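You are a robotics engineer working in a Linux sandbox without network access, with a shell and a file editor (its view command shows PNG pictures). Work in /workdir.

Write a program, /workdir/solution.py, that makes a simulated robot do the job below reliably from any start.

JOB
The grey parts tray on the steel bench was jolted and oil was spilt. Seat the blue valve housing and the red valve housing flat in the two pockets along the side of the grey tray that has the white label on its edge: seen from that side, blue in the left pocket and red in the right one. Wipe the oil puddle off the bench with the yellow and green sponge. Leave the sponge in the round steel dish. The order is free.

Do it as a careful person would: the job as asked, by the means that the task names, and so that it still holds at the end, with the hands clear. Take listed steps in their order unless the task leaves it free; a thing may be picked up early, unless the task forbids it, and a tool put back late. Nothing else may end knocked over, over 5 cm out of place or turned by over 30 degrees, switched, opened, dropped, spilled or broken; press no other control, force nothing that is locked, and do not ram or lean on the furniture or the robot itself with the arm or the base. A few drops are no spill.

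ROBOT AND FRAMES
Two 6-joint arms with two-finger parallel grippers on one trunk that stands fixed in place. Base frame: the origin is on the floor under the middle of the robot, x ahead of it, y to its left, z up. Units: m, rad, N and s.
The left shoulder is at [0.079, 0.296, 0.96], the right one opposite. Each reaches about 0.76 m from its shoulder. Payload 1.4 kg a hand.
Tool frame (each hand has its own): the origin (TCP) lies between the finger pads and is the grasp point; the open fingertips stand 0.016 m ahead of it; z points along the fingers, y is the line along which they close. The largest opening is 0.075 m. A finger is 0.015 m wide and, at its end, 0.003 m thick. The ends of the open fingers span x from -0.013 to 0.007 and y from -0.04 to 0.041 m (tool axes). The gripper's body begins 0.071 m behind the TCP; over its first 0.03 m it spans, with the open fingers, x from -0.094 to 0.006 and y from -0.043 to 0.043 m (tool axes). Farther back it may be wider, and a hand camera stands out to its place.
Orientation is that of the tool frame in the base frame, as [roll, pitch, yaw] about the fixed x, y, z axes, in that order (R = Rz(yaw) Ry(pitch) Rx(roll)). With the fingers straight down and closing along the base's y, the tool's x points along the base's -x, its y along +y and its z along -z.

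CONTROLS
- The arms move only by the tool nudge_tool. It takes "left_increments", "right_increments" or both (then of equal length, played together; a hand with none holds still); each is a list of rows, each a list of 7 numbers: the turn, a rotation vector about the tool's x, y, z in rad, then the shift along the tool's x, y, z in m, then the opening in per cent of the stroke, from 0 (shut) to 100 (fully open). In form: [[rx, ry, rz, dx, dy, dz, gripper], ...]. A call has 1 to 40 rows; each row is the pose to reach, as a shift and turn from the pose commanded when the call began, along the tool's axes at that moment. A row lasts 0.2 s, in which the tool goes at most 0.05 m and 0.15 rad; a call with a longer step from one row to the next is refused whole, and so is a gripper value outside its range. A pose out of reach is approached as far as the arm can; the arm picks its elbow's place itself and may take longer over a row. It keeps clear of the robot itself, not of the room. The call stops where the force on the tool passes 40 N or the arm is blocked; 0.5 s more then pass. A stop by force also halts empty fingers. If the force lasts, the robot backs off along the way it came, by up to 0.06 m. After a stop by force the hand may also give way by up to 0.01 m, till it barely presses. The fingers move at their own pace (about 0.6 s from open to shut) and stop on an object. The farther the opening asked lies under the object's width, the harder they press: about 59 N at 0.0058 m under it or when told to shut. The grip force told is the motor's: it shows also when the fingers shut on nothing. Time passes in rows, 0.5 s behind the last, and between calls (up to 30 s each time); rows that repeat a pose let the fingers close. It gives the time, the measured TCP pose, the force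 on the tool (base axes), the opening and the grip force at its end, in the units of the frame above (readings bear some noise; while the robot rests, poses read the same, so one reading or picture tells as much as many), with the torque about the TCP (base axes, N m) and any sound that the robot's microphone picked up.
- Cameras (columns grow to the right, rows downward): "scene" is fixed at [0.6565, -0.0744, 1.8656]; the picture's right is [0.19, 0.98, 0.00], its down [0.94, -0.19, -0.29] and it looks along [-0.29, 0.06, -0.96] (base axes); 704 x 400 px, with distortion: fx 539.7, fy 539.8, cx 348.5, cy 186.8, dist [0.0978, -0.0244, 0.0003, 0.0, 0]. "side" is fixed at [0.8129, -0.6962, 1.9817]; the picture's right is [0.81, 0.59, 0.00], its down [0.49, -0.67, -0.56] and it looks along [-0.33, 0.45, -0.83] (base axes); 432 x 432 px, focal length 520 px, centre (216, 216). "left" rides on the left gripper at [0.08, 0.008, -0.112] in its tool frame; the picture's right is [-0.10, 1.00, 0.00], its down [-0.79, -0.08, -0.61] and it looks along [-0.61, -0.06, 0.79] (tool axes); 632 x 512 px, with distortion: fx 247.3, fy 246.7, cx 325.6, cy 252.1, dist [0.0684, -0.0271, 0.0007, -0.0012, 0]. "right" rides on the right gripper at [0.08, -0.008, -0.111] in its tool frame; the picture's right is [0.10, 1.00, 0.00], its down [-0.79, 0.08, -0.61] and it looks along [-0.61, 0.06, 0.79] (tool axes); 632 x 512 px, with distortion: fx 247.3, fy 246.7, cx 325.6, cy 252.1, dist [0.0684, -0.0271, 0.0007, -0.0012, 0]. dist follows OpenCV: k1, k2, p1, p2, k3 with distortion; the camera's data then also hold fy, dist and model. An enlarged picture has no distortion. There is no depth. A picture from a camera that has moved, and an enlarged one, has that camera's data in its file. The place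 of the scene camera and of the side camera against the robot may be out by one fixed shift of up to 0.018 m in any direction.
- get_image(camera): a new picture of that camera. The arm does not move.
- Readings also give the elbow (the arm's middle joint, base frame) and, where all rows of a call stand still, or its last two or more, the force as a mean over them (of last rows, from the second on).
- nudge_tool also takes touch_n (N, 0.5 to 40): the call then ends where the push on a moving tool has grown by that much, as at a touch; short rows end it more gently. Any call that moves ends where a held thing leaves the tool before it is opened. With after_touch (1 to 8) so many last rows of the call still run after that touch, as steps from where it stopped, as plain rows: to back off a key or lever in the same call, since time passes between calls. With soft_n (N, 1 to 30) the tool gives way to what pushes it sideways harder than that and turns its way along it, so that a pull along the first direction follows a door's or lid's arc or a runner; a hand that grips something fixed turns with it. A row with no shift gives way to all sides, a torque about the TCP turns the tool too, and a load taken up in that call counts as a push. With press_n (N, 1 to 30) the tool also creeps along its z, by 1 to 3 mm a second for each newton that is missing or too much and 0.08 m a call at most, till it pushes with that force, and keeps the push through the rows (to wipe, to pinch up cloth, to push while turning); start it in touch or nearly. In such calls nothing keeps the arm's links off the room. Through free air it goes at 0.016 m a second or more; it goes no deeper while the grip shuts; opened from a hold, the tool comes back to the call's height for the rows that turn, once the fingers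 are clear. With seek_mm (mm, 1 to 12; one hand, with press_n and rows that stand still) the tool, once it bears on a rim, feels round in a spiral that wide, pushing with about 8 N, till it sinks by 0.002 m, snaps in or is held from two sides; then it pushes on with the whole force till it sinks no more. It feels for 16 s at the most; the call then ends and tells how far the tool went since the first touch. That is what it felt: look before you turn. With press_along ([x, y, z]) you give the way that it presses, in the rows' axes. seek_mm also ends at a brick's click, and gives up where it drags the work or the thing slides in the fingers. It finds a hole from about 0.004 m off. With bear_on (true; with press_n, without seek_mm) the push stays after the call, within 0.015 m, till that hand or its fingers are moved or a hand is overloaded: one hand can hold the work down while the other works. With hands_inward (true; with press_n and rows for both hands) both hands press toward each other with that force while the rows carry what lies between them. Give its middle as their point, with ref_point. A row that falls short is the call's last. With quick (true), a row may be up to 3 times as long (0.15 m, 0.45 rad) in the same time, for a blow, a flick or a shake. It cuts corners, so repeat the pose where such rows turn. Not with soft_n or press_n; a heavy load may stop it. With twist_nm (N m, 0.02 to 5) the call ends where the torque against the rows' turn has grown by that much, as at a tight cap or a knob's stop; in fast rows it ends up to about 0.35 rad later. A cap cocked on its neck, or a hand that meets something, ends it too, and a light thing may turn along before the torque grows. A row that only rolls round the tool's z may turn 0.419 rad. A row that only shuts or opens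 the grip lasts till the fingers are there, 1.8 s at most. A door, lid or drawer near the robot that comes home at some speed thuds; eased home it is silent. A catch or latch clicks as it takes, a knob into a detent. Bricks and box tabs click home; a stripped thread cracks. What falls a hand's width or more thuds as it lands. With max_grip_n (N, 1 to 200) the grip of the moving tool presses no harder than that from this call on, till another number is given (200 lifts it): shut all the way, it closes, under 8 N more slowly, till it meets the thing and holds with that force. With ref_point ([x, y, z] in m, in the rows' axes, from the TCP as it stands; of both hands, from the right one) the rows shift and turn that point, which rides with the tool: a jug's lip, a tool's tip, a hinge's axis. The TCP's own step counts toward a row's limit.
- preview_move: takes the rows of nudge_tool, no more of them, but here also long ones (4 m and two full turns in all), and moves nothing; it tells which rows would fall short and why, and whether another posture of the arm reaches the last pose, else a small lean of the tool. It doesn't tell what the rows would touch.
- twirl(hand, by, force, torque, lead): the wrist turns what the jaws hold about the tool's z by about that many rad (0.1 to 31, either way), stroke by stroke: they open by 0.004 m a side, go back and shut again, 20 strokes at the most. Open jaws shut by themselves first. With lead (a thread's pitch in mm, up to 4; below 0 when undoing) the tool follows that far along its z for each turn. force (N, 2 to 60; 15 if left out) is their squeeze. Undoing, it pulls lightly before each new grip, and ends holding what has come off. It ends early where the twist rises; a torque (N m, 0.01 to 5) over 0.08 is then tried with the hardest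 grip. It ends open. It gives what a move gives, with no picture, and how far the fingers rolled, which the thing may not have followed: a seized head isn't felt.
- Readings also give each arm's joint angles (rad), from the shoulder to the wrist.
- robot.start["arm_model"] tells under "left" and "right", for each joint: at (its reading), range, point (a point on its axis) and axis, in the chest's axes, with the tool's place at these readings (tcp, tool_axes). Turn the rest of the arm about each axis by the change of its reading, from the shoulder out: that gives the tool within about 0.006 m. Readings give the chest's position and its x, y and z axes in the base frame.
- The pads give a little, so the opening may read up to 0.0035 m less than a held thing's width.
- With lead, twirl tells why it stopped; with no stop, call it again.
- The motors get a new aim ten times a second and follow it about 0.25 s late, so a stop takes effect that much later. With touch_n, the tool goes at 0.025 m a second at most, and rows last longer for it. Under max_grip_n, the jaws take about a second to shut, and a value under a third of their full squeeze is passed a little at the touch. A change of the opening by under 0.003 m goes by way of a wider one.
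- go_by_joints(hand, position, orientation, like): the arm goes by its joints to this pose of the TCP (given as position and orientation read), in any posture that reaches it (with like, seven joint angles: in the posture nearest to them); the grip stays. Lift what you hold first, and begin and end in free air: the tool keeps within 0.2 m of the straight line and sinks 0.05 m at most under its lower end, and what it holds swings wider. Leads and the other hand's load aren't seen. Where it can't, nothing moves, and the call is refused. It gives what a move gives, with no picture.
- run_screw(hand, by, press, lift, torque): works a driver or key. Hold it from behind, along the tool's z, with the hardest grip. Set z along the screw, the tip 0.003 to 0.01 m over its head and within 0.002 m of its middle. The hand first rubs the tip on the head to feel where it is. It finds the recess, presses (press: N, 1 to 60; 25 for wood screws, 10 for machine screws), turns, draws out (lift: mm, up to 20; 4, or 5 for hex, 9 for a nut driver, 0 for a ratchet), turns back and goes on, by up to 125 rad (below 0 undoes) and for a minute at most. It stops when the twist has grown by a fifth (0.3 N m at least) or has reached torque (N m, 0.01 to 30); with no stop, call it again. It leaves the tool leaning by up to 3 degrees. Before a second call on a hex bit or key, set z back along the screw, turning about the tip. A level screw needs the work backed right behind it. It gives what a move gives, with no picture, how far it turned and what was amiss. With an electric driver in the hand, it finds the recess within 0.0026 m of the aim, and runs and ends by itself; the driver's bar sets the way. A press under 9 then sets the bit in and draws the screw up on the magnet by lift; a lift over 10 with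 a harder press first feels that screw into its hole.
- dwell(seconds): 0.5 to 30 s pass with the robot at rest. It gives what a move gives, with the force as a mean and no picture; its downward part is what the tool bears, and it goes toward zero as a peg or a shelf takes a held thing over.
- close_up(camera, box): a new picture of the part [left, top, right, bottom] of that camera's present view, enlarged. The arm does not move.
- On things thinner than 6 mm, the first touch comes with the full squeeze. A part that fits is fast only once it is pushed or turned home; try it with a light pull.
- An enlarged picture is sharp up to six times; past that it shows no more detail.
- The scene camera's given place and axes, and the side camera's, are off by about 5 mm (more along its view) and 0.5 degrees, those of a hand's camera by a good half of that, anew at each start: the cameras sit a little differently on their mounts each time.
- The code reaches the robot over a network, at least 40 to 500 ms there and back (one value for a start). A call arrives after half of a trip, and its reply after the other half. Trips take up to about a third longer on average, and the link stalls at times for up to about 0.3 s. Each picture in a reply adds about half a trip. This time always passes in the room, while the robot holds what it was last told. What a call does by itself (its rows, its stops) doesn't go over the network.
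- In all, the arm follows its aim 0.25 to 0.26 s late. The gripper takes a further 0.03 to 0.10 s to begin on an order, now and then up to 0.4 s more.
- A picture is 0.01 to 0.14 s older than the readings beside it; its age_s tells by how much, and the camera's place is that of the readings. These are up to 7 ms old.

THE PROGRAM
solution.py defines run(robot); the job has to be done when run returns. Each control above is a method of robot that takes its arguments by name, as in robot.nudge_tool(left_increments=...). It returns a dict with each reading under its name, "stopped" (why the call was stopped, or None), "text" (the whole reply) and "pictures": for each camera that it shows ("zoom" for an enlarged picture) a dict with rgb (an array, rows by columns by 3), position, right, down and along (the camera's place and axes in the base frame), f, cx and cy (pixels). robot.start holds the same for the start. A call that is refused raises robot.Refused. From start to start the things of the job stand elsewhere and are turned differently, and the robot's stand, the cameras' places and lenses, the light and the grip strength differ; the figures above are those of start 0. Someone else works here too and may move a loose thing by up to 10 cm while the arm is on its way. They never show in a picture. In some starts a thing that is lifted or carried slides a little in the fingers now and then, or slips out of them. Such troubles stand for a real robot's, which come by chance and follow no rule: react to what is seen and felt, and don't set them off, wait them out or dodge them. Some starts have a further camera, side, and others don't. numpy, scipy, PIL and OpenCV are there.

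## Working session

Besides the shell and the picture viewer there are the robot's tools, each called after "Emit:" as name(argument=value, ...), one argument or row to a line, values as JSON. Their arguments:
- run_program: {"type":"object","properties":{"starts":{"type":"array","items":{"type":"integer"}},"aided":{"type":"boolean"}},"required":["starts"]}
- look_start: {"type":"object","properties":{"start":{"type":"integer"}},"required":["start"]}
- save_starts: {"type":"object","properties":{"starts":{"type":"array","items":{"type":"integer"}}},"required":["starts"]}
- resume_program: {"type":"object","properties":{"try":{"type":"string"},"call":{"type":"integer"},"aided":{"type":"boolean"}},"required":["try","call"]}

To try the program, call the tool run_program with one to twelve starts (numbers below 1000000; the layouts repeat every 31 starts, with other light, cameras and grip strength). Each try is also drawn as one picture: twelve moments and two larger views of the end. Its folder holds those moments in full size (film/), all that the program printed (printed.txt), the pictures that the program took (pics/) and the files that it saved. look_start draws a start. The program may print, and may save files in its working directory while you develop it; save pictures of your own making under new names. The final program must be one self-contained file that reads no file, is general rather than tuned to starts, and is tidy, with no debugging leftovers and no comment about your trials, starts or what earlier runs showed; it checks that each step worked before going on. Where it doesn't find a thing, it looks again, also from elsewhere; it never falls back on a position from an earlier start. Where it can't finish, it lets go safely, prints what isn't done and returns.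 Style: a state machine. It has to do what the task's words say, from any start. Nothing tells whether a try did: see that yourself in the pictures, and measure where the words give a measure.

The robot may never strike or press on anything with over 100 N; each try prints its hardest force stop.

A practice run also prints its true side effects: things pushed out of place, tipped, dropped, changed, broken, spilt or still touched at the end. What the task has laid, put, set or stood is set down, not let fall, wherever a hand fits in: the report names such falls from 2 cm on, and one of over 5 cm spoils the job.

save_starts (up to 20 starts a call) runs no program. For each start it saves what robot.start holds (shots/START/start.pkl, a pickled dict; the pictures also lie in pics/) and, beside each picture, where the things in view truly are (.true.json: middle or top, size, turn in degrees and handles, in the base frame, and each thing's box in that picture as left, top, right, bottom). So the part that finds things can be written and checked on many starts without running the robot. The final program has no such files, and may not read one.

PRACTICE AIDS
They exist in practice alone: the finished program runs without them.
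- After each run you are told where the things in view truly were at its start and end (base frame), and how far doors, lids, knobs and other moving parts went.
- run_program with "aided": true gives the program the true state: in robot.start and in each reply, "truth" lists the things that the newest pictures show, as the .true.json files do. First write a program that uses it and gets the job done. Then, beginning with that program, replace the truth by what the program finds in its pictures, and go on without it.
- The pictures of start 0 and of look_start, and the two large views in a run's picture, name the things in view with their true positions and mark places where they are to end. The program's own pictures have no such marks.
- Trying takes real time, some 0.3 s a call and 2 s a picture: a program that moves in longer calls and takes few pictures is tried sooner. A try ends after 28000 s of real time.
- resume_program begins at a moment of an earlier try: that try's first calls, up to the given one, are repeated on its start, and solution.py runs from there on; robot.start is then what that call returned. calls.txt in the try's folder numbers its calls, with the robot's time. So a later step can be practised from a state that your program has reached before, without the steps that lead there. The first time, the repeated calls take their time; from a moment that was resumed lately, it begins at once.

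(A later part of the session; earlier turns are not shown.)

```bash
cd /workdir && cat dev/hooks.py dev/t_plan.py dev/t_far.py dev/t_meas2.py dev/m.py dev/truth.py dev/t_scene.py; ls runs; cat runs/010_start7/log.txt | head -220
```

```text
# ======== dev hooks
import time as _time, traceback as _tb, builtins as _bi, pickle as _pk
np.set_printoptions(precision=4, suppress=True, linewidth=220)
_LOG = open('log.txt', 'w'); _N = [0]; _T = [0.0]; _CALLS = [0]
def _log(*a):
    _bi.print(f'[{_CALLS[0]:3d} {_T[0]:6.1f}]', *a, file=_LOG, flush=True)
def print(*a):
    _bi.print(*a); _log('PRINT', *a)
def _ps(p):
    return f'({p[0,3]*1000:.1f},{p[1,3]*1000:.1f},{p[2,3]*1000:.1f}) yaw{np.degrees(yaw_of(p)):.1f} tilt{min(np.degrees(tilt_of(p)),180-np.degrees(tilt_of(p))):.1f}'
def _draw(p, shape, pose, tag):
    im = np.clip(p.rgb, 0, 255).astype(np.uint8).copy(); im[p.hidden > 0] = im[p.hidden > 0] * 0.6 + np.array([0, 0, 50])
    if pose is not None:
        for u in p.pixels(shape.visible_edges(pose, p.eye)[0]):
            cv2.circle(im, tuple(np.round(u * 16).astype(int).tolist()), 14, (255, 0, 255), -1, cv2.LINE_AA, 4)
    _N[0] += 1
    cv2.imwrite(f'f{_CALLS[0]:03d}_{_N[0]:02d}_{tag}.jpg', im[..., ::-1])
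def _wrap(owner, name):
    def deco(f):
        old = getattr(owner, name) if not isinstance(owner, dict) else owner[name]
        def new(*a, **k): return f(old, *a, **k)
        if isinstance(owner, dict): owner[name] = new
        else: setattr(owner, name, new)
    return deco
_LASTFITS = []
@_wrap(globals(), 'match')
def _(old, *a, **k):
    r = old(*a, **k); _LASTFITS[:] = r; return r
@_wrap(globals(), 'best_near')
def _(old, picture, shape, guesses, reach, spread):
    f = old(picture, shape, guesses, reach, spread); g = f or (_LASTFITS[0] if _LASTFITS else None)
    _log('   fit', shape.name, reach, 'OK ' if f else 'BAD', g and f's{g.support:.2f} c{g.colour:.2f} v{g.seen:.2f} {_ps(g.pose)}')
    if spread is not FROM_AFAR or f is None:
        _draw(picture, shape, g and g.pose, shape.name.split()[0] + ('' if f else '_BAD'))
    return f
@_wrap(Eyes, 'sight_load')
def _(old, self, hand, picture):
    before = hand.in_hand; hid = picture.hidden.copy()
    try: old(self, hand, picture)
    finally:
        d = hand.in_hand @ inv(before); after = picture.hidden; picture.hidden = hid
        g = refine(picture, hand.load, hand.load_pose, hand.load_pose, ANY_LEAN, hand.pose[:3, 3], 0.001)
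        _log('   load', f's{g.support:.2f} c{g.colour:.2f}', _ps(hand.load_pose), 'inhand', (hand.in_hand[:3, 3] * 1000).round(1), 'dturn', np.degrees(rotation_vector(d[:3, :3])).round(1))
        if abs(d[:3, 3]).max() > 0.0015 or hand.load is SPONGE or g.support < 0.7: _draw(picture, hand.load, hand.load_pose, 'load')
        picture.hidden = after
@_wrap(Hand, 'correct')
def _(old, self, c):
    old(self, c); _log('   err', self.side, (self.shift_error * 1000).round(1), np.degrees(rotation_vector(self.turn_error)).round(1))
@_wrap(Hand, 'follow')
def _(old, self, poses, **o):
    try: return old(self, poses, **o)
    finally:
        g = poses[-1]; _log(' move', self.side, len(poses), _ps(self.pose), 'miss', ((self.reading - g)[:3, 3] * 1000).round(1), round(np.degrees(angle_between(self.reading, g)), 1), 'F', self._r[self.side + '_force'], 'open', self.opening, self._r[self.side + '_grasp_force'], o or '', self._r.get('stopped') or '')
@_wrap(Hand, 'set_opening')
def _(old, self, *a, **o):
    try: old(self, *a, **o)
    finally: _log(' grip', a, self.opening, self._r[self.side + '_grasp_force'], _ps(self.pose), self._r.get('stopped') or '')
@_wrap(Hand, 'read')
def _(old, self, reply):
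    self._r = reply; _T[0] = reply['clock']; old(self, reply)
@_wrap(globals(), 'plan_grasp')
def _(old, hand, shape, pose, *a):
    t = _time.process_time(); g, c = old(hand, shape, pose, *a)
    _log('   plan', hand.side, shape.name, _ps(pose), g and f'tool {_ps(pose @ g.tool)} open {g.opening:.3f} w {g.width} base {g.cost:.1f}', round(c, 1), f'{_time.process_time()-t:.1f}s'); return g, c
@_wrap(Eyes, 'survey')
def _(old, self):
    r = old(self)
    for s, p in self.bench.things.items(): _log('   map', s.name, _ps(p))
    _log('   others', [(b.pose[:2, 3].round(3).tolist(), np.round(b.size, 3).tolist()) for b in self.bench.others])
    if self.bench.oil is not None: _log('   oil', len(self.bench.oil), self.bench.oil.min(0)[:2], self.bench.oil.max(0)[:2])
    return r
for _s in State:
    if hasattr(Job, _s.name.lower()):
        @_wrap(Job, _s.name.lower())
        def _(old, self, _s=_s):
            _log('STATE', _s.name, self.thing and self.thing.name); return old(self)
class _Counting:
    def __init__(s, r): s._r = r
    def __getattr__(s, n):
        v = getattr(s._r, n)
        if n in ('start', 'Refused'): return v
        def call(**k):
            _CALLS[0] += 1
            r = v(**k)
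            if 'truth' in r:
                _log('   truth', [(t['name'][:6], t.get('centre'), t.get('yaw'), t.get('tilt')) for t in r['truth'] if 'centre' in t and t['centre'][0] < 0.7])
            return r
        return call
_run = run
def run(robot):
    t = _time.process_time()
    try: _run(_Counting(robot))
    except Exception: print(_tb.format_exc()[-1500:])
    print('calls', _CALLS[0], 'clock', _T[0], 'cpu', round(_time.process_time() - t))
import sys,time,pickle; sys.path[:0]=['/workdir/dev','/workdir/src']
from core import *
from sheet import load; from truth import truth; from kin import sponge_yaw
class R: pass
def world(s):
    T=truth(s); H=sorted([t for t in T if t['name']=='valve housing' and t['centre'][2]<0.815],key=lambda t:t['centre'][0])
    pk=[t for t in T if 'first pocket' in t['name']][0]['top']; sp=[t for t in T if t['name']=='sponge'][0]; di=[t for t in T if t['name']=='screw dish'][0]['top']
    r=R(); r.start=load(s); j=Job(r); b=j.bench
    b.things={TRAY:level(pk[0]+.036,pk[1]-.047,.8,0),DISH:level(*di[:2],.8,0),SPONGE:level(*sp['centre'][:2],.8,sponge_yaw(sp)),BLUE:level(*H[0]['centre'][:2],.8,np.radians(H[0]['yaw'])),RED:level(*H[1]['centre'][:2],.8,np.radians(H[1]['yaw']))}
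    b.others=[Block(level(pk[0]+.238,pk[1]-.227,.8,0),(.15,.195,.045)),Block(level(pk[0]+.25,pk[1]-.526,.8,0),(.09,.09,.17))]
    return j
if __name__=='__main__':
  for s in range(31):
    j=world(s); o=[]; t=time.time()
    for sh in(BLUE,RED,SPONGE):
        h=j.right if sh is SPONGE else j.left
        g,c=plan_grasp(h,sh,j.bench[sh],j.bench.blocks(sh),j.destinations(sh))
        o.append(f'{sh.name[:4]} '+('NONE' if g is None else f'c{c:5.1f} base{g.cost:5.1f} lean{180-np.degrees(tilt_of(g.tool)):3.0f} roll{np.degrees(np.arcsin(g.tool[2,1])):3.0f} o{g.opening*1000:.0f}'))
    print(s,' | '.join(o),round(time.time()-t,1),(j.left.mount_error[:3,3]*1000).round(1),flush=True)
from t_plan import *
for s in(0,9,12,14,18,26,30):
    j=world(s); p=j.bench[SPONGE]; o=[]
    for h in(j.right,j.left):
        d=p[:2,3]-h.arm.points[0][:2]; rel=np.degrees(wrapped(yaw_of(p)-np.arctan2(d[1],d[0]),np.pi))
        for blocks in(j.bench.blocks(SPONGE),[]):
            g,c=plan_grasp(h,SPONGE,p,blocks,[p])
            o.append(f'{h.side} d{norm(d):.3f} rel{rel:4.0f} '+('NONE' if g is None else f'c{c:5.1f} lean{180-np.degrees(tilt_of(g.tool)):3.0f} roll{np.degrees(np.arcsin(g.tool[2,1])):3.0f}'))
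    print(s,p[:2,3],' | '.join(o),flush=True)
import sys,time,pickle; sys.path[:0]=['/workdir/dev','/workdir/src']
from a_vision import *
from sheet import load,sheet; from t_scene import tr
np.set_printoptions(precision=4,suppress=True,linewidth=200)
def draw(p,shape,pose,col=(255,0,255)):
    im=np.clip(p.rgb,0,255).astype(np.uint8).copy()
    for u in p.pixels(shape.visible_edges(pose,p.eye)[0]): cv2.circle(im,tuple(np.round(u*16).astype(int).tolist()),16,col,-1,cv2.LINE_AA,4)
    return im
def rect(p,pose,z,half,step):
    xs,ys=np.meshgrid(np.arange(-half[0],half[0],step),np.arange(-half[1],half[1],step))
    P=apply(pose,np.stack([xs,ys,np.full_like(xs,z)],-1)); return np.clip(p.sample(p.pixels(P))[0],0,255).astype(np.uint8)
if __name__=='__main__':
  ims=[]
  for run,sh in(('004_start0',BLUE),('004_start8',RED)):
    L=pickle.load(open(f'runs/{run}/log.pkl','rb')); s=int(run.split('start')[1]); L=dict(L)
    k=[k for k in L if k.startswith('at_') and k.endswith('_z')][0]
    p=Picture(L[k]['pictures']['zoom']); c=np.array(tr(s)[sh])
    G=[level(*c[:2],BENCH,y) for y in sh.yaws]
    C=search(p,sh,G,c[:2]-.04,c[:2]+.04,0.001,4)
    f=max((refine(p,sh,c_,c_,np.array([.05,.05,.1,.01,.01,.01]),c_[:3,3],0.003) for c_ in C),key=lambda f:f.score)
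    print(f.support,f.colour,f.pose[:3,3]-c,np.degrees(tilt_of(f.pose))); ims.append(draw(p,sh,f.pose))
    ims.append(rect(p,f.pose,0.022,(.0316,.0256),0.0001))
  L=dict(pickle.load(open(f'runs/005_start7/log.pkl','rb')))
  p=Picture(L['done']['pictures']['right']); c=np.array(tr(7)[DISH])
  C=search(p,DISH,[level(*c[:2],BENCH,0)],c[:2]-.04,c[:2]+.04,0.002,1)[0]
  f=refine(p,DISH,C,C,np.array([.05,.05,.01,.01,.01,.01]),C[:3,3],0.005);print(f.support,f.pose[:3,3]-c)
  im=draw(p,DISH,f.pose); ims.append(cv2.resize(im[50:290,180:476],(632,512),interpolation=cv2.INTER_CUBIC))
  ims.append(rect(p,f.pose,0.014,(.0948,.0768),0.0003))
  sheet(ims,2,'/workdir/view/b.png')
import sys,cv2,glob
sys.path.insert(0,'/workdir/dev')
from sheet import sheet
out,cols=sys.argv[1],int(sys.argv[2]); sc=float(sys.argv[3])
ims=[]
for f in sys.argv[4:]:
    im=cv2.imread(f)[...,::-1].copy()
    if sc!=1: im=cv2.resize(im,None,fx=sc,fy=sc,interpolation=cv2.INTER_AREA)
    cv2.putText(im,f.split('/')[-1][:-4],(3,14),0,0.45,(255,255,0),1); ims.append(im)
sheet(ims,cols,'/workdir/view/'+out+'.png')
import json,glob,pickle
def truth(s):
    T={}
    for f in sorted(glob.glob(f'/workdir/shots/{s}/pics/*.true.json')):
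        for t in json.load(open(f))['things']:
            p=t.get('centre',t.get('top'))
            T[(t['name'],tuple(p))]=t
    return list(T.values())
if __name__=='__main__':
  for s in range(40):
    d=pickle.load(open(f'/workdir/shots/{s}/start.pkl','rb'))
    print('==',s,list(d['pictures']),d['left_position'],d['right_position'],d['left_orientation'],d['chest position'],d['pictures']['scene']['position'])
    o=[]
    for t in truth(s):
        p=t.get('centre',t.get('top'))
        if t['name']=='valve housing' and p[2]>0.815 and t['tilt']==0: continue
        o.append(f"{t['name'][:11]} {p} {t.get('yaw','')} {t.get('tilt') or ''}")
    print('   ',' | '.join(o))
import sys,time; sys.path[:0]=['/workdir/dev','/workdir/src']
from a_vision import *
from sheet import load,sheet; from truth import truth
np.set_printoptions(precision=3,suppress=True,linewidth=200)
def tr(s):
    T=truth(s); H=sorted([t for t in T if t['name']=='valve housing' and t['centre'][2]<0.815],key=lambda t:t['centre'][0])
    pk=[t for t in T if 'first pocket' in t['name']][0]['top']
    return {BLUE:H[0]['centre'],RED:H[1]['centre'],SPONGE:[t for t in T if t['name']=='sponge'][0]['centre'],DISH:[t for t in T if t['name']=='screw dish'][0]['top'],TRAY:[pk[0]+.036,pk[1]-.047,.808]}
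if __name__=='__main__':
  cam=sys.argv[3]
  for s in range(int(sys.argv[1]),int(sys.argv[2])):
    p=Picture(load(s)['pictures'][cam]); o=[]; t0=time.time()
    for sh,c in tr(s).items():
        G=[level(0.5,0,BENCH,y) for y in sh.yaws]
        C=search(p,sh,G,*WORK_AREA,0.002,3)
        F=[refine(p,sh,c_,c_,np.array([.003,.003,.1,.01,.01,.01]),c_[:3,3]) for c_ in C]
        f=max(F,key=lambda f:f.score); e=(f.pose[:3,3]-[*c[:2],BENCH])*1000
        o.append(f"{sh.name[:4]} {e.round(0).astype(int)} s{f.support:.2f} c{f.colour:.2f}{' !!!' if np.linalg.norm(e[:2])>32 else ''}")
    print(s,' | '.join(o),round(time.time()-t0,1),flush=True)
003_start0
004_start0
004_start8
005_start4
005_start7
006_start0
006_start8
007_start0
007_start12
007_start5
007_start8
008_start3
008_start7
009_start0
009_start12
009_start3
009_start7
010_start3
010_start7
[  0    0.0] STATE SURVEY None
[  1    3.2]  move left 12 (219.3,483.1,999.6) yaw-134.3 tilt0.3 miss [-0.7  3.1 -0.4] 0.3 F [-2.9, -4.9, -3.7] open 0.0751 0.0  
[  2    6.6]  move right 14 (220.7,-478.9,999.3) yaw134.2 tilt0.6 miss [ 0.7  1.1 -0.7] 0.6 F [-3.5, 5.2, -3.0] open 0.0751 0.0  
[  4    6.6]    fit grey tray 0.01 OK  s0.98 c0.99 v1.00 (454.1,282.8,801.7) yaw-0.3 tilt0.1
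[  5    6.6]    fit steel dish 0.01 OK  s0.97 c0.99 v1.00 (422.5,-311.6,798.7) yaw1.8 tilt0.1
[  6    6.6]    fit sponge 0.01 OK  s0.78 c1.00 v1.00 (358.7,-4.1,848.6) yaw45.5 tilt0.0
[  7    6.6]    fit blue housing 0.01 OK  s0.93 c0.95 v1.00 (425.3,103.5,791.8) yaw-114.2 tilt0.0
[  8    6.6]    fit red housing 0.01 OK  s0.90 c0.90 v1.00 (527.6,117.4,793.3) yaw-3.3 tilt0.0
[  9    6.6]    map grey tray (453.8,283.3,800.0) yaw-0.3 tilt0.0
[  9    6.6]    map steel dish (422.7,-311.1,800.0) yaw1.8 tilt0.0
[  9    6.6]    map sponge (346.8,-7.6,800.0) yaw45.5 tilt0.0
[  9    6.6]    map blue housing (426.6,103.2,800.0) yaw-114.2 tilt0.0
[  9    6.6]    map red housing (527.9,117.1,800.0) yaw-3.3 tilt0.0
[  9    6.6]    others [([0.623, 0.101], [0.189, 0.081, 0.045]), ([0.66, -0.192], [0.082, 0.057, 0.17])]
[  9    6.6]    oil 1518 [ 0.349 -0.188] [ 0.431 -0.088]
[  9    6.6] STATE CHOOSE None
[  9    6.6] STATE READ_LABEL None
[ 10   13.3]  move left 9 (355.2,280.7,889.4) yaw-179.5 tilt19.6 miss [ 1.4 -3.  -0.6] 0.9 F [-2.2, 0.9, 2.1] open 0.0751 0.1  
[ 11   13.3]    fit grey tray 0.04 OK  s0.84 c1.00 v0.81 (462.2,278.6,801.6) yaw0.1 tilt1.0
[ 11   13.3]    err left [-6.8  5.   0.2] [ 0.2  1.  -0.4]
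[ 12   13.3] STATE CHOOSE None
[ 12   13.3]    plan left blue housing (426.6,103.2,800.0) yaw-114.2 tilt0.0 tool (425.8,101.3,826.5) yaw-114.2 tilt0.0 open 0.054 w 0.028 base 0.0 2.4 0.1s
[ 12   13.3]    plan left red housing (527.9,117.1,800.0) yaw-3.3 tilt0.0 tool (524.8,117.2,826.6) yaw176.7 tilt8.0 open 0.054 w 0.028 base 4.6 5.0 0.2s
[ 12   13.3]    plan right sponge (346.8,-7.6,800.0) yaw45.5 tilt0.0 tool (345.4,-9.1,826.5) yaw-134.5 tilt0.0 open 0.075 w 0.032 base 0.0 3.2 0.1s
[ 12   13.3] STATE PICK blue housing
[ 12   13.3]    plan left blue housing (426.6,103.2,800.0) yaw-114.2 tilt0.0 tool (425.8,101.3,826.5) yaw-114.2 tilt0.0 open 0.054 w 0.028 base 0.0 2.4 0.1s
[ 13   17.3]  move left 12 (424.0,101.6,885.3) yaw-114.8 tilt0.3 miss [-1.7  0.3 -1.2] 0.7 F [-8.8, 4.8, -1.7] open 0.0751 0.0  
[ 14   17.3]    fit blue housing 0.04 OK  s0.97 c0.87 v1.00 (425.0,100.4,798.7) yaw-114.3 tilt2.6
[ 14   17.3]    err left [-8.   5.1  1.5] [ 2.  -0.9 -0.3]
[ 14   17.3]    plan left blue housing (426.6,103.2,800.0) yaw-114.2 tilt0.0 tool (425.8,101.3,826.5) yaw-114.2 tilt0.0 open 0.054 w 0.028 base 0.0 0.1 0.2s
[ 15   19.3]  move left 5 (422.9,100.5,851.5) yaw-114.1 tilt0.3 miss [-2.9 -0.9  1.5] 0.4 F [-2.3, 1.0, 0.3] open 0.054 0.1  
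[ 16   20.1]  move left 1 (425.6,100.4,850.0) yaw-114.1 tilt0.2 miss [-0.2 -1.  -0. ] 0.2 F [-4.0, 1.9, 0.0] open 0.054 0.2  
[ 17   20.1]    fit blue housing 0.015 OK  s0.96 c0.90 v1.00 (426.6,104.8,801.2) yaw-114.0 tilt0.4
[ 17   20.1]    err left [-7.7  3.5  0.3] [ 1.9 -0.5 -0.5]
[ 18   21.6]  move left 3 (425.2,100.5,826.7) yaw-114.2 tilt0.2 miss [-0.6 -0.9  0.2] 0.2 F [0.2, -0.2, 1.4] open 0.054 0.1  
[ 19   21.6]    fit blue housing 0.015 OK  s0.96 c0.90 v1.00 (426.3,102.6,799.9) yaw-114.3 tilt0.2
< truncated lines 256-288 >
...,332.0,880.2) yaw89.7 tilt1.1 miss [ 1.4 -0.5 -0.6] 0.0 F [3.1, -0.4, -2.7] open 0.0413 0.0  
[ 40   48.4]  move left 18 (269.3,442.8,972.2) yaw-168.2 tilt0.3 miss [-1.2 -0.2  2.1] 0.8 F [1.0, -1.0, -1.3] open 0.0413 0.0  
[ 41   50.2]  move left 6 (220.3,478.1,1001.8) yaw-134.4 tilt0.1 miss [ 0.3 -1.9  1.8] 0.3 F [-0.7, -1.4, -2.5] open 0.0413 0.1  
[ 42   50.2]    fit grey tray 0.02 OK  s0.86 c0.75 v1.00 (455.8,278.7,812.9) yaw-0.4 tilt0.0
[ 42   50.2]    fit steel dish 0.02 OK  s0.93 c1.00 v1.00 (421.8,-312.9,797.9) yaw2.9 tilt0.0
[ 42   50.2]    fit sponge 0.02 OK  s0.86 c1.00 v1.00 (356.2,-5.1,838.7) yaw45.2 tilt0.0
[ 42   50.2]    fit blue housing 0.02 OK  s0.94 c0.94 v1.00 (416.1,332.7,799.5) yaw89.8 tilt2.0
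[ 42   50.2]    fit red housing 0.02 OK  s0.96 c0.93 v1.00 (528.8,115.3,809.5) yaw-3.1 tilt0.0
[ 42   50.2]    map grey tray (454.1,281.7,800.0) yaw-0.4 tilt0.0
[ 42   50.2]    map steel dish (422.1,-312.1,800.0) yaw2.9 tilt0.0
[ 42   50.2]    map sponge (346.7,-7.9,800.0) yaw45.2 tilt0.0
[ 42   50.2]    map red housing (528.2,115.8,800.0) yaw-3.1 tilt0.0
[ 42   50.2]    map blue housing (418.1,329.9,808.0) yaw89.8 tilt0.0
[ 42   50.2]    others [([0.623, 0.103], [0.186, 0.081, 0.045]), ([0.66, -0.192], [0.082, 0.057, 0.17])]
[ 42   50.2]    oil 1518 [ 0.349 -0.188] [ 0.431 -0.088]
[ 42   50.2] STATE CHOOSE blue housing
[ 42   50.2]    plan left red housing (528.2,115.8,800.0) yaw-3.1 tilt0.0 tool (525.1,116.0,826.6) yaw176.9 tilt8.0 open 0.054 w 0.028 base 4.6 6.4 0.2s
[ 42   50.2]    plan right sponge (346.7,-7.9,800.0) yaw45.2 tilt0.0 tool (345.3,-9.4,826.5) yaw-134.8 tilt0.0 open 0.075 w 0.032 base 0.0 3.2 0.1s
[ 42   50.2] STATE PICK red housing
[ 42   50.2]    plan left red housing (528.2,115.8,800.0) yaw-3.1 tilt0.0 tool (525.1,116.0,826.6) yaw176.9 tilt8.0 open 0.054 w 0.028 base 4.6 6.4 0.2s
[ 43   55.5]  move left 17 (522.5,117.0,871.8) yaw177.1 tilt7.8 miss [ -2.6   1.1 -14.8] 0.3 F [6.4, -3.0, -2.1] open 0.0751 0.0  
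[ 44   56.2]  move left 1 (527.5,116.8,901.7) yaw177.2 tilt10.8 miss [ 2.4  0.9 15.1] 2.9 F [-4.1, 1.5, -1.7] open 0.0751 0.0  
[ 45   57.0]  move left 1 (524.9,116.1,875.8) yaw176.8 tilt8.5 miss [ -0.2   0.2 -10.8] 0.5 F [6.2, -2.2, 0.3] open 0.0751 0.0  
[ 46   58.1]  move left 1 (526.5,115.0,898.7) yaw177.0 tilt10.7 miss [ 1.4 -0.9 12.1] 2.8 F [6.7, -2.7, 0.2] open 0.0751 0.0  
[ 47   58.1]    fit red housing 0.04 OK  s0.94 c0.88 v1.00 (529.6,114.1,797.5) yaw-3.3 tilt2.2
[ 47   58.1]    err left [-11.2   6.6   1.6] [ 0.2 -0.8 -0.3]
[ 47   58.1]    plan left red housing (528.2,115.8,800.0) yaw-3.1 tilt0.0 tool (524.6,116.0,826.6) yaw176.9 tilt12.0 open 0.054 w 0.028 base 7.4 7.5 0.2s
[ 48   60.7]  move left 7 (522.1,119.7,845.6) yaw177.0 tilt11.2 miss [-2.5  3.8 -4.4] 0.8 F [-8.1, 2.2, 0.2] open 0.054 0.1  
[ 49   61.5]  move left 1 (524.2,116.5,848.0) yaw176.9 tilt11.7 miss [-0.4  0.6 -2. ] 0.4 F [-9.5, 5.2, -0.7] open 0.054 0.1  
[ 50   61.5]    fit red housing 0.015 OK  s0.96 c0.89 v1.00 (525.8,116.3,801.2) yaw-3.2 tilt1.0
[ 50   61.5]    err left [-8.   5.9  0.4] [ 0.5  0.2 -0.2]
[ 51   63.0]  move left 3 (522.9,115.7,827.2) yaw176.9 tilt11.7 miss [-1.7 -0.3  0.7] 0.3 F [11.4, -3.3, -0.6] open 0.054 0.0  
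[ 52   63.8]  move left 1 (525.9,116.0,828.4) yaw177.0 tilt12.1 miss [1.3 0.  1.9] 0.1 F [-4.6, 1.9, -0.3] open 0.054 0.1  
[ 53   64.6]  move left 1 (525.6,114.9,827.4) yaw176.9 tilt12.1 miss [ 1.  -1.1  0.9] 0.2 F [2.5, -1.9, -0.8] open 0.054 0.0  
[ 54   65.3]  move left 1 (525.6,114.9,827.4) yaw176.9 tilt12.1 miss [ 1.  -1.1  0.9] 0.2 F [3.2, -1.5, 0.4] open 0.054 0.0  
[ 55   65.3]    fit red housing 0.015 OK  s0.96 c0.86 v1.00 (528.0,115.9,801.0) yaw-3.1 tilt0.3
[ 55   65.3]    err left [-7.7  5.7 -0.6] [ 0.8  0.3 -0.2]
[ 56   67.5]  grip (0,) 0.0273 52.2 (525.4,115.4,825.7) yaw176.9 tilt12.0 
[ 57   68.9]  move left 4 (523.4,115.6,841.3) yaw176.9 tilt11.5 miss [-2.   0.2 -2.4] 0.5 F [-6.4, 3.1, -2.9] open 0.0273 51.6  
[ 58   68.9]    load s0.97 c0.89 (526.2,116.0,816.1) yaw-3.0 tilt0.6 inhand [ 2.3  0.3 25.3] dturn [-0.1 -0.1 -0. ]
[ 58   68.9] STATE SEAT red housing
[ 59   70.4]  move left 3 (522.4,116.1,867.2) yaw176.8 tilt11.0 miss [-1.   0.5 -4.1] 0.5 F [-13.0, 5.6, -2.6] open 0.0273 52.1  
[ 60   74.4]  move left 17 (419.9,231.6,869.8) yaw-90.9 tilt11.9 miss [ 1.8 -0.3 -1.5] 0.5 F [5.0, -1.2, -1.6] open 0.0273 51.7  
[ 61   75.2]  move left 1 (415.9,230.2,857.7) yaw-90.2 tilt12.0 miss [-2.2 -1.7 -0.5] 0.3 F [0.5, 0.4, 1.5] open 0.0273 51.8  
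[ 62   75.2]    load s0.86 c0.77 (414.9,232.2,833.6) yaw90.2 tilt1.7 inhand [ 3.1  1.  24. ] dturn [-1.7  0.6  0.1]
[ 62   75.2]    fit grey tray 0.04 OK  s0.95 c0.89 v0.43 (452.3,284.2,799.6) yaw-0.0 tilt0.3
[ 62   75.2]    err left [-5.9  3.7  0.2] [ 0.6  0.6 -0.6]
[ 63   76.5]  move left 2 (416.6,233.0,844.5) yaw-90.6 tilt12.4 miss [-1.6  0.2 -0.7] 0.4 F [4.8, -1.9, -1.4] open 0.0273 52.2  
[ 64   77.3]  move left 1 (417.9,232.3,845.7) yaw-90.3 tilt12.6 miss [-0.3 -0.5  0.5] 0.3 F [-5.2, 0.7, -1.7] open 0.0273 52.0  
[ 65   77.3]    load s0.96 c0.95 (417.8,234.6,820.9) yaw89.0 tilt2.1 inhand [ 3.1  0.7 24.7] dturn [ 2.4 -0.4  0.2]
[ 65   77.3]    fit grey tray 0.015 OK  s0.96 c1.00 v0.31 (453.9,282.8,800.8) yaw-0.3 tilt0.2
[ 65   77.3]    err left [-5.9  2.8 -0.4] [ 0.4  0.5 -0.7]
[ 66   78.5]  move left 1 (420.5,231.4,846.0) yaw-90.2 tilt11.9 miss [ 1.7 -1.4  0.2] 0.3 F [-0.3, -0.5, -0.7] open 0.0273 51.9  
[ 67   79.3]  move left 1 (418.6,232.3,845.3) yaw-90.2 tilt12.1 miss [-0.2 -0.5 -0.5] 0.1 F [6.3, -1.8, -2.1] open 0.0273 52.3  
[ 68   79.3]    load s0.96 c0.94 (417.8,234.6,820.2) yaw89.4 tilt0.2 inhand [ 3.   0.6 25. ] dturn [-0.3 -0.1  0.1]
[ 68   79.3]    fit grey tray 0.015 OK  s0.98 c0.99 v0.30 (454.0,283.0,800.2) yaw-0.3 tilt0.0
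[ 68   79.3]    err left [-5.9  1.6 -0.6] [ 0.4  0.5 -0.9]
[ 69   80.5]  move left 1 (419.4,232.5,846.2) yaw-90.2 tilt11.9 miss [ 0.9 -0.2  0.1] 0.2 F [3.4, -1.5, -1.8] open 0.0273 51.8  
[ 70   80.5]    load s0.96 c0.93 (418.4,234.9,821.4) yaw89.5 tilt0.1 inhand [ 2.8  0.8 24.8] dturn [ 0.1 -0.1 -0.1]
[ 70   80.5]    fit grey tray 0.015 OK  s0.98 c0.99 v0.32 (454.2,281.6,800.1) yaw-0.4 tilt0.1
[ 70   80.5]    err left [-5.9  1.6 -0.8] [ 0.4  0.5 -0.9]
[ 71   82.6]  move left 5 (417.9,232.5,832.9) yaw-90.1 tilt12.0 miss [-1.  -0.  -0.3] 0.1 F [-0.3, 0.4, 0.4] open 0.0273 51.6  
[ 72   82.6]    load s0.88 c0.92 (417.2,240.3,803.7) yaw88.7 tilt2.5 inhand [-1.5  0.4 30.2] dturn [ 1.  -2.3  0.8]
[ 72   82.6]    fit grey tray 0.015 OK  s0.97 c0.89 v0.28 (454.0,281.3,799.1) yaw-0.4 tilt0.1
[ 72   82.6]    err left [-5.7  1.9  0.2] [ 0.4  0.6 -0.8]
[ 73   84.1]  grip (0.0413,) 0.0413 0.0 (417.6,232.9,833.3) yaw-90.2 tilt12.0 
[ 74   85.5]  move left 4 (420.2,232.4,865.4) yaw-89.9 tilt12.0 miss [ 2.6 -0.5  2.1] 0.6 F [-0.1, 0.0, -3.1] open 0.0413 0.1  
[ 75   85.5]    fit grey tray 0.015 OK  s0.98 c0.86 v0.29 (453.9,281.4,800.6) yaw-0.5 tilt0.0
[ 75   85.5]    err left [-5.4  2.1 -0.3] [ 0.3  0.6 -0.7]
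[ 75   85.5]    fit red housing 0.015 OK  s0.85 c0.89 v1.00 (416.9,233.8,808.5) yaw89.9 tilt0.8
[ 75   85.5] STATE SURVEY red housing
[ 76   87.0]  move left 2 (422.0,232.9,880.5) yaw-89.7 tilt12.0 miss [1.5 0.3 0.6] 0.3 F [0.2, -0.6, -2.7] open 0.0413 0.0  
[ 77   90.0]  move left 12 (221.6,482.0,1000.4) yaw-133.8 tilt0.3 miss [1.6 2.  0.4] 0.5 F [-3.1, -4.0, -2.9] open 0.0413 0.0  
[ 78   90.0]    fit grey tray 0.02 OK  s0.87 c0.55 v1.00 (455.8,278.8,812.8) yaw-0.4 tilt0.0
[ 78   90.0]    fit steel dish 0.02 OK  s0.93 c1.00 v1.00 (421.9,-312.7,798.3) yaw3.9 tilt0.0
[ 78   90.0]    fit sponge 0.02 OK  s0.86 c1.00 v1.00 (356.2,-5.1,838.7) yaw45.2 tilt0.0
[ 78   90.0]    fit blue housing 0.02 OK  s0.95 c0.94 v1.00 (417.2,331.4,802.6) yaw90.1 tilt0.0
[ 78   90.0]    fit red housing 0.02 OK  s0.96 c0.90 v1.00 (415.2,236.0,802.1) yaw90.6 tilt0.8
[ 78   90.0]    map grey tray (454.2,281.7,800.0) yaw-0.4 tilt0.0
[ 78   90.0]    map steel dish (422.1,-312.1,800.0) yaw3.9 tilt0.0
[ 78   90.0]    map sponge (346.8,-7.9,800.0) yaw45.2 tilt0.0
[ 78   90.0]    map blue housing (418.1,329.9,808.0) yaw90.1 tilt0.0
[ 78   90.0]    map red housing (416.2,235.3,808.0) yaw90.6 tilt0.0
[ 78   90.0]    others [([0.623, 0.101], [0.189, 0.081, 0.045]), ([0.66, -0.192], [0.082, 0.057, 0.17])]
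[ 78   90.0]    oil 1518 [ 0.349 -0.188] [ 0.431 -0.088]
[ 78   90.0] STATE CHOOSE red housing
[ 78   90.0]    plan right sponge (346.8,-7.9,800.0) yaw45.2 tilt0.0 tool (345.3,-9.3,826.5) yaw-134.8 tilt0.0 open 0.075 w 0.032 base 0.0 3.2 0.1s
[ 78   90.0] STATE PICK sponge
[ 78   90.0]    plan right sponge (346.8,-7.9,800.0) yaw45.2 tilt0.0 tool (345.3,-9.3,826.5) yaw-134.8 tilt0.0 open 0.075 w 0.032 base 0.0 3.2 0.1s
[ 79   94.6]  move right 17 (344.5,-10.4,887.0) yaw-135.0 tilt0.3 miss [-0.8 -1.   0.5] 0.4 F [2.3, 0.0, 0.2] open 0.0751 0.0  
[ 80   94.6]    fit sponge 0.04 OK  s0.94 c1.00 v1.00 (344.0,-7.7,803.6) yaw47.6 tilt0.8
[ 80   94.6]    err right [-4.6  5.8 -3.6] [-0.7 -0.3 -2.4]
[ 80   94.6]    plan right sponge (346.8,-7.9,800.0) yaw45.2 tilt0.0 tool (345.3,-9.3,826.5) yaw-134.8 tilt0.0 open 0.075 w 0.032 base 0.0 0.1 0.1s
[ 81   96.1]  move right 3 (345.8,-11.1,861.4) yaw-134.8 tilt0.2 miss [ 0.5 -1.7  1.4] 0.2 F [0.8, 1.9, 2.5] open 0.0751 0.0  
[ 82   96.1]    fit sponge 0.015 OK  s0.84 c1.00 v1.00 (347.7,-7.8,799.8) yaw45.2 tilt0.9
[ 82   96.1]    err right [-5.7  6.7 -3.4] [-1.6 -0.5 -2.4]
[ 83   98.0]  move right 5 (345.2,-9.2,825.6) yaw-134.9 tilt0.5 miss [-0.2  0.2 -0.9] 0.5 F [2.7, 3.0, 1.4] open 0.0751 0.0  
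[ 84   98.0]    fit sponge 0.015 OK  s0.78 c0.98 v0.68 (348.0,-6.2,798.8) yaw45.6 tilt2.1
[ 84   98.0]    err right [-7.1  6.  -2.1] [-3.7 -0.9 -2.7]
[ 85   99.0]  move right 1 (343.5,-11.3,823.3) yaw-134.7 tilt0.7 miss [-1.9 -1.9 -3.2] 0.7 F [1.3, 2.7, -1.7] open 0.0751 0.2  
[ 86   99.8]  move right 1 (344.8,-8.4,826.5) yaw-134.7 tilt0.1 miss [-0.6  1.  -0. ] 0.1 F [-0.5, -0.2, -2.7] open 0.0751 0.1  
[ 87   99.8]    fit sponge 0.015 OK  s0.76 c0.99 v0.68 (346.7,-7.3,800.6) yaw45.1 tilt0.5
[ 87   99.8]    err right [-6.9  5.3 -2.7] [-3.6 -0.4 -2.6]
[ 88  104.1]  grip (0.032,) 0.0359 9.3 (346.7,-7.6,830.9) yaw-134.7 tilt0.7 
[ 89  106.0]  move right 4 (346.0,-8.3,843.4) yaw-134.6 tilt0.5 miss [-0.7 -0.7 -5.5] 0.3 F [0.2, 0.3, -2.6] open 0.0335 9.5  
[ 90  106.0]    load s0.33 c0.81 (347.4,-6.6,817.5) yaw45.2 tilt0.3 inhand [-2.1  0.  25.9] dturn [-0.  0.  0.]
[ 90  106.0] STATE WIPE sponge
[ 91  107.4]  move right 3 (346.2,-8.1,872.9) yaw-134.6 tilt0.5 miss [ 0.2  0.2 -3. ] 0.0 F [0.3, 0.8, -1.7] open 0.0335 9.8  
[ 92  110.0]  move right 10 (373.6,-195.7,876.5) yaw-179.6 tilt0.4 miss [ 1.6 -2.5  0.6] 0.2 F [4.8, 0.7, 0.2] open 0.0335 9.4  
[ 93  111.2]  move right 3 (370.0,-193.5,839.8) yaw-179.6 tilt0.4 miss [-2.  -0.3 -1.1] 0.4 F [0.4, -1.3, 1.4] open 0.0335 9.2  
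[ 94  112.4]  move right 3 (370.0,-194.1,829.4) yaw-179.9 tilt0.9 miss [-2.  -0.9  3.5] 0.7 F [-0.6, -0.2, 3.3] open 0.0335 9.9  
[ 95  116.0]  move right 15 (375.0,-62.1,823.3) yaw-180.0 tilt1.0 miss [ 3.  -8.9 -2.6] 1.5 F [-4.1, -5.9, 5.1] open 0.0338 11.0 {'press_n': 4, 'press_along': [-0.014947103178931704, -0.004224456351962267, 0.999879361760752]} 
[ 96  117.2]  move right 3 (376.0,-60.7,833.9) yaw-179.9 tilt0.7 miss [  1.    1.4 -14.4] 0.4 F [0.2, -0.3, -1.7] open 0.0335 9.9  
[ 97  118.6]  move right 4 (377.0,-58.9,875.2) yaw-179.9 tilt0.7 miss [ 1.   1.8 -3.7] 0.1 F [-0.7, -1.1, -2.3] open 0.0335 9.6  
[ 98  120.6]  move right 7 (401.1,-190.9,877.4) yaw-179.9 tilt0.9 miss [-2.9  2.3 -1.5] 0.5 F [6.2, 2.1, -0.4] open 0.0335 8.9  
[ 99  122.0]  move right 4 (402.3,-191.3,839.8) yaw-179.9 tilt1.1 miss [-1.7  1.9 -1.1] 0.6 F [0.5, 0.2, 1.5] open 0.0335 9.5  
[100  123.2]  move right 3 (402.0,-191.7,830.2) yaw-179.9 tilt0.8 miss [-2.   1.5  4.3] 0.3 F [-0.9, 0.4, 3.5] open 0.0335 10.1  
[101  126.6]  move right 14 (406.8,-61.7,823.2) yaw180.0 tilt1.0 miss [ 2.8 -8.5 -2.7] 1.5 F [-6.8, -7.9, 5.3] open 0.0338 10.4 {'press_n': 4, 'press_along': [-0.004904396267866667, -0.013236774682117381, 0.9999003623828042]} 
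[102  127.8]  move right 3 (407.4,-61.7,833.1) yaw-180.0 tilt1.1 miss [  0.6   0.  -15.1] 0.3 F [-0.3, -2.1, -2.4] open 0.0335 9.8  
[103  129.4]  move right 4 (406.7,-59.2,874.5) yaw-179.9 tilt1.0 miss [-0.7  2.5 -3.6] 0.2 F [7.5, 3.7, -1.4] open 0.0335 9.6  
[104  132.6]  move right 13 (421.6,-308.5,885.4) yaw-176.0 tilt1.0 miss [1.5 4.  0.5] 0.6 F [-9.3, 1.4, -1.1] open 0.0335 9.5  
[105  132.6] PRINT oil 1518 []
[105  132.6] STATE STOW sponge
[106  132.6]    load s0.31 c0.71 (423.7,-307.8,859.5) yaw3.9 tilt0.6 inhand [-2.1  0.  25.9] dturn [-0.  0.  0.]
[106  132.6]    fit steel dish 0.04 OK  s0.91 c1.00 v0.49 (423.1,-314.0,797.0) yaw3.2 tilt4.0
[106  132.6]    err right [-10.3   1.5   0.3] [ 0.1 -1.9 -2. ]
[107  134.0]  move right 2 (418.3,-309.9,874.8) yaw-175.7 tilt1.4 miss [-1.8  2.5 -5. ] 0.9 F [-5.0, -0.7, -1.1] open 0.0335 9.4  
[108  134.8]  move right 1 (421.3,-311.4,878.8) yaw-175.9 tilt0.8 miss [ 1.2  1.  -1. ] 0.3 F [6.4, 0.2, -1.3] open 0.0335 9.0  
[109  134.8]    load s0.43 c0.77 (423.4,-311.0,853.0) yaw3.9 tilt0.3 inhand [-2.1  0.  25.9] dturn [-0.  0.  0.]
[109  134.8]    fit steel dish 0.015 OK  s0.91 c1.00 v0.53 (422.9,-311.5,800.9) yaw4.3 tilt0.7
[109  134.8]    err right [-10.1   1.1  -0.6] [-0.  -1.2 -2.4]
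[110  136.7]  move right 5 (418.1,-311.8,847.8) yaw-176.0 tilt1.0 miss [-2.   0.6  1.9] 0.6 F [1.2, 0.7, 2.2] open 0.0335 9.0  
[111  138.0]  move right 3 (417.0,-311.8,842.1) yaw-175.9 tilt0.8 miss [-3.1  0.6  2.2] 0.4 F [-3.0, 0.2, 3.6] open 0.0338 10.6  
[112  139.4]  grip (0.075,) 0.0751 0.0 (416.4,-312.4,844.3) yaw-176.0 tilt0.8 
[113  141.0]  move right 5 (416.5,-312.0,898.9) yaw-175.8 tilt0.5 miss [ 0.1  0.4 -5.4] 0.6 F [0.2, 0.5, -2.2] open 0.0751 0.0  
[113  141.0] STATE SURVEY sponge
[114  143.6]  move right 10 (220.9,-481.6,999.7) yaw133.9 tilt0.4 miss [ 0.9 -1.6 -0.3] 0.4 F [-1.6, 3.2, -3.2] open 0.0751 0.0  
[115  143.6]    fit grey tray 0.02 OK  s0.87 c0.55 v1.00 (455.8,278.8,812.9) yaw-0.4 tilt0.0
[115  143.6]    fit steel dish 0.02 OK  s0.91 c0.54 v1.00 (422.0,-312.4,799.0) yaw4.1 tilt0.0
[115  143.6]    fit sponge 0.02 OK  s0.88 c1.00 v1.00 (425.4,-298.8,843.1) yaw3.9 tilt0.4
[115  143.6]    fit blue housing 0.02 OK  s0.95 c0.94 v1.00 (417.1,331.6,802.0) yaw90.0 tilt0.0
[115  143.6]    fit red housing 0.02 OK  s0.97 c0.90 v1.00 (414.3,237.4,796.9) yaw90.4 tilt0.0
[115  143.6]    map grey tray (454.2,281.7,800.0) yaw-0.4 tilt0.0
[115  143.6]    map steel dish (422.2,-312.0,800.0) yaw4.1 tilt0.0
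[115  143.6]    map blue housing (418.2,329.9,808.0) yaw90.0 tilt0.0
[115  143.6]    map red housing (416.2,235.4,808.0) yaw90.4 tilt0.0
[115  143.6]    map sponge (420.6,-310.3,814.0) yaw3.9 tilt0.0
[115  143.6]    others [([0.623, 0.101], [0.189, 0.081, 0.045]), ([0.66, -0.191], [0.082, 0.058, 0.17])]
[115  143.6]    oil 1518 [ 0.349 -0.188] [ 0.431 -0.088]
[115  143.6] STATE CHOOSE sponge
[115  143.6] STATE FINISH sponge
[115  143.6] PRINT The job is done.
```

```bash
cd /workdir && ls runs/010_start3 | head -30; ls runs/010_start3/pics | head; head -30 runs/010_start3/log.txt; python3 dev/m.py a 2 1 start0/pics/000_scene.png runs/010_start3/f011_01*.jpg; cat dev/sheet.py; cat runs/010_start3/pics/011*.json
```

```text
calls.txt
f011_01_grey_BAD.jpg
f011_02_grey_BAD.jpg
f016_03_grey_BAD.jpg
f016_04_grey_BAD.jpg
f021_05_grey_BAD.jpg
f021_06_grey_BAD.jpg
f026_07_grey_BAD.jpg
f026_08_grey_BAD.jpg
f031_09_grey_BAD.jpg
f031_10_grey_BAD.jpg
f036_11_grey_BAD.jpg
f036_12_grey_BAD.jpg
f041_13_grey_BAD.jpg
f041_14_grey_BAD.jpg
f046_15_grey_BAD.jpg
f046_16_grey_BAD.jpg
f051_17_grey_BAD.jpg
f051_18_grey_BAD.jpg
f056_19_grey_BAD.jpg
f056_20_grey_BAD.jpg
f061_21_grey_BAD.jpg
f061_22_grey_BAD.jpg
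f066_23_grey_BAD.jpg
f066_24_grey_BAD.jpg
f071_25_grey_BAD.jpg
f071_26_grey_BAD.jpg
f076_27_grey_BAD.jpg
f076_28_grey_BAD.jpg
f081_29_grey_BAD.jpg
000_left.json
000_left.png
000_right.json
000_right.png
000_scene.json
000_scene.png
000_side.json
000_side.png
004_scene.json
004_scene.png
[  0    0.0] STATE SURVEY None
[  1    2.7]  move left 9 (219.4,480.5,998.6) yaw-134.3 tilt0.5 miss [-0.6  0.5 -1.4] 0.5 F [-3.1, -4.0, -2.9] open 0.075 0.0  
[  2    6.6]  move right 15 (219.1,-480.4,999.4) yaw134.5 tilt0.2 miss [-0.9 -0.4 -0.6] 0.4 F [-2.5, 5.8, -3.6] open 0.075 0.0  
[  4    6.6]    fit grey tray 0.01 OK  s0.97 c1.00 v1.00 (465.3,341.4,813.3) yaw0.5 tilt0.1
[  5    6.6]    fit steel dish 0.01 OK  s0.93 c1.00 v1.00 (415.9,-377.2,813.3) yaw-0.5 tilt0.1
[  6    6.6]    fit sponge 0.01 OK  s0.93 c1.00 v1.00 (372.8,78.7,828.8) yaw43.8 tilt0.0
[  7    6.6]    fit blue housing 0.01 OK  s0.94 c0.87 v1.00 (410.2,166.4,799.1) yaw178.5 tilt0.0
[  8    6.6]    fit red housing 0.01 OK  s0.93 c0.90 v1.00 (510.5,148.4,809.0) yaw111.5 tilt0.0
[  9    6.6]    map grey tray (464.7,345.6,800.0) yaw0.5 tilt0.0
[  9    6.6]    map steel dish (414.5,-382.3,800.0) yaw-0.5 tilt0.0
[  9    6.6]    map sponge (368.8,80.6,800.0) yaw43.8 tilt0.0
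[  9    6.6]    map blue housing (410.3,166.3,800.0) yaw178.5 tilt0.0
[  9    6.6]    map red housing (510.5,149.6,800.0) yaw111.5 tilt0.0
[  9    6.6]    others [([0.619, 0.166], [0.045, 0.192, 0.045])]
[  9    6.6]    oil 1225 [ 0.369 -0.13 ] [ 0.445 -0.034]
[  9    6.6] STATE CHOOSE None
[  9    6.6] STATE READ_LABEL None
[ 10   16.4]  move left 9 (364.5,345.1,889.4) yaw-179.4 tilt19.8 miss [-0.2  0.3 -0.6] 0.3 F [-2.8, 0.0, 1.5] open 0.075 0.1  
[ 11   16.4]    fit grey tray 0.04 BAD s0.41 c1.00 v0.86 (450.8,337.8,803.8) yaw-1.4 tilt1.9
[ 11   16.4]    fit grey tray 0.13 BAD s0.34 c1.00 v0.88 (448.8,338.1,801.8) yaw-5.0 tilt1.3
[ 11   16.4] PRINT READ_LABEL: the left camera does not show the grey tray
[ 11   16.4] STATE RECOVER None
[ 12   19.1]  move left 5 (364.5,345.2,941.3) yaw-179.4 tilt20.3 miss [0.  0.1 1.9] 0.5 F [2.2, 2.5, -3.2] open 0.075 0.0  
[ 12   19.1] STATE SURVEY None
[ 13   21.8]  move left 9 (219.9,480.2,999.8) yaw-134.1 tilt0.2 miss [-0.1  0.2 -0.2] 0.2 F [-2.7, -4.1, -3.1] open 0.075 0.0  
[ 14   21.8]    fit grey tray 0.02 OK  s0.84 c1.00 v1.00 (464.6,341.4,811.8) yaw0.5 tilt0.0
[ 14   21.8]    fit steel dish 0.02 OK  s0.93 c1.00 v1.00 (415.0,-379.5,810.2) yaw-1.2 tilt0.0
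[ 14   21.8]    fit sponge 0.02 OK  s0.82 c1.00 v1.00 (372.0,78.3,824.3) yaw44.4 tilt0.0
[ 14   21.8]    fit blue housing 0.02 OK  s0.93 c0.81 v1.00 (408.5,167.3,790.2) yaw178.4 tilt0.0
[ 14   21.8]    fit red housing 0.02 OK  s0.98 c0.92 v1.00 (510.5,144.9,825.2) yaw111.5 tilt0.0
import sys,cv2,numpy as np,pickle
def load(s): return pickle.load(open(f'/workdir/shots/{s}/start.pkl','rb'))
def sheet(ims,cols,path):
    h=max(i.shape[0] for i in ims);w=max(i.shape[1] for i in ims)
    rows=(len(ims)+cols-1)//cols
    S=np.zeros((rows*h,cols*w,3),np.uint8)
    for k,i in enumerate(ims):
        if i.ndim==2: i=np.dstack([i]*3)
        S[k//cols*h:k//cols*h+i.shape[0],k%cols*w:k%cols*w+i.shape[1]]=i
    cv2.imwrite(path,S[...,::-1])
if __name__=='__main__':
    cam=sys.argv[1];a,b=int(sys.argv[2]),int(sys.argv[3])
    ims=[]
    for s in range(a,b):
        im=load(s)['pictures'][cam]['rgb'].copy()
        cv2.putText(im,str(s),(5,25),0,0.8,(255,255,0),2);ims.append(im)
    sheet(ims,int(sys.argv[4]),f'/workdir/view/{cam}_{a}.png')
{"position": [0.5118, 0.0126, 1.8572], "right": [-0.1214, 0.9926, 0.0], "down": [0.9669, 0.1182, -0.2262], "along": [-0.2246, -0.0275, -0.9741], "f": 2885.4, "cx": 563.1, "cy": -197.0, "age_s": 0.054}
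```

View /workdir/view/a.png

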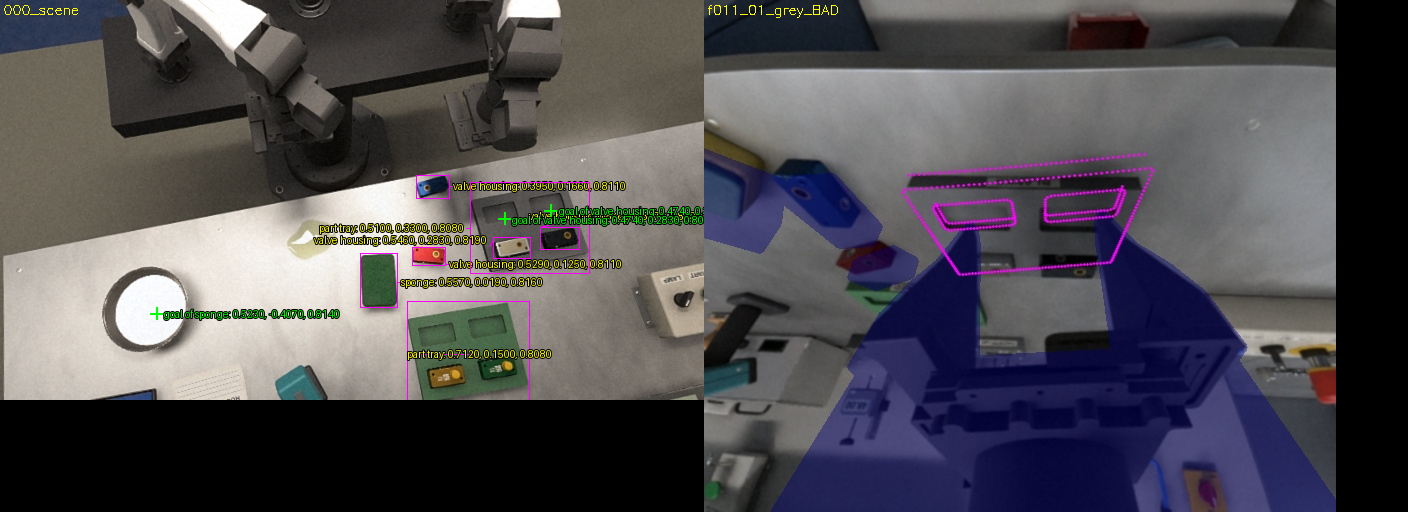

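```bash
cd /workdir && ls runs/010_start3/pics | head -40 | tr '\n' ' '; head -16 runs/010_start3/calls.txt | cut -c1-200; f=$(ls runs/010_start3/pics/*left.png | sed -n 2p); echo $f; cat ${f%.png}.json; python3 -c "
import cv2
im=cv2.imread('$f'); cv2.imwrite('view/a.png',cv2.resize(im[120:400,130:510],None,fx=3,fy=3,interpolation=cv2.INTER_CUBIC))"
```

```text
000_left.json 000_left.png 000_right.json 000_right.png 000_scene.json 000_scene.png 000_side.json 000_side.png 004_scene.json 004_scene.png 005_zoom.json 005_zoom.png 006_zoom.json 006_zoom.png 007_zoom.json 007_zoom.png 008_zoom.json 008_zoom.png 009_zoom.json 009_zoom.png 011_zoom.json 011_zoom.png 013_left.json 013_left.png 017_scene.json 017_scene.png 019_left.json 019_left.png 023_scene.json 023_scene.png 025_left.json 025_left.png 029_scene.json 029_scene.png 031_left.json 031_left.png 035_scene.json 035_scene.png 037_left.json 037_left.png 1 2.7 s nudge_tool
2 6.6 s nudge_tool
3 6.9 s get_image
4 8.5 s close_up
5 9.4 s close_up
6 10.5 s close_up
7 11.7 s close_up
8 12.8 s close_up
9 13.5 s close_up
10 16.4 s nudge_tool
11 16.7 s get_image
12 19.1 s nudge_tool
13 21.8 s nudge_tool
14 22.1 s get_image
15 25.4 s nudge_tool
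16 25.7 s get_image
runs/010_start3/pics/013_left.png
{"position": [0.2508, 0.3522, 0.9673], "right": [0.0833, 0.9961, 0.0301], "down": [0.5345, -0.0701, 0.8422], "along": [0.841, -0.054, -0.5382], "f": 247.3, "cx": 325.6, "cy": 252.1, "fy": 246.7, "dist": [0.0684, -0.0271, 0.0007, -0.0012, 0], "model": "radial", "age_s": 0.044}
```

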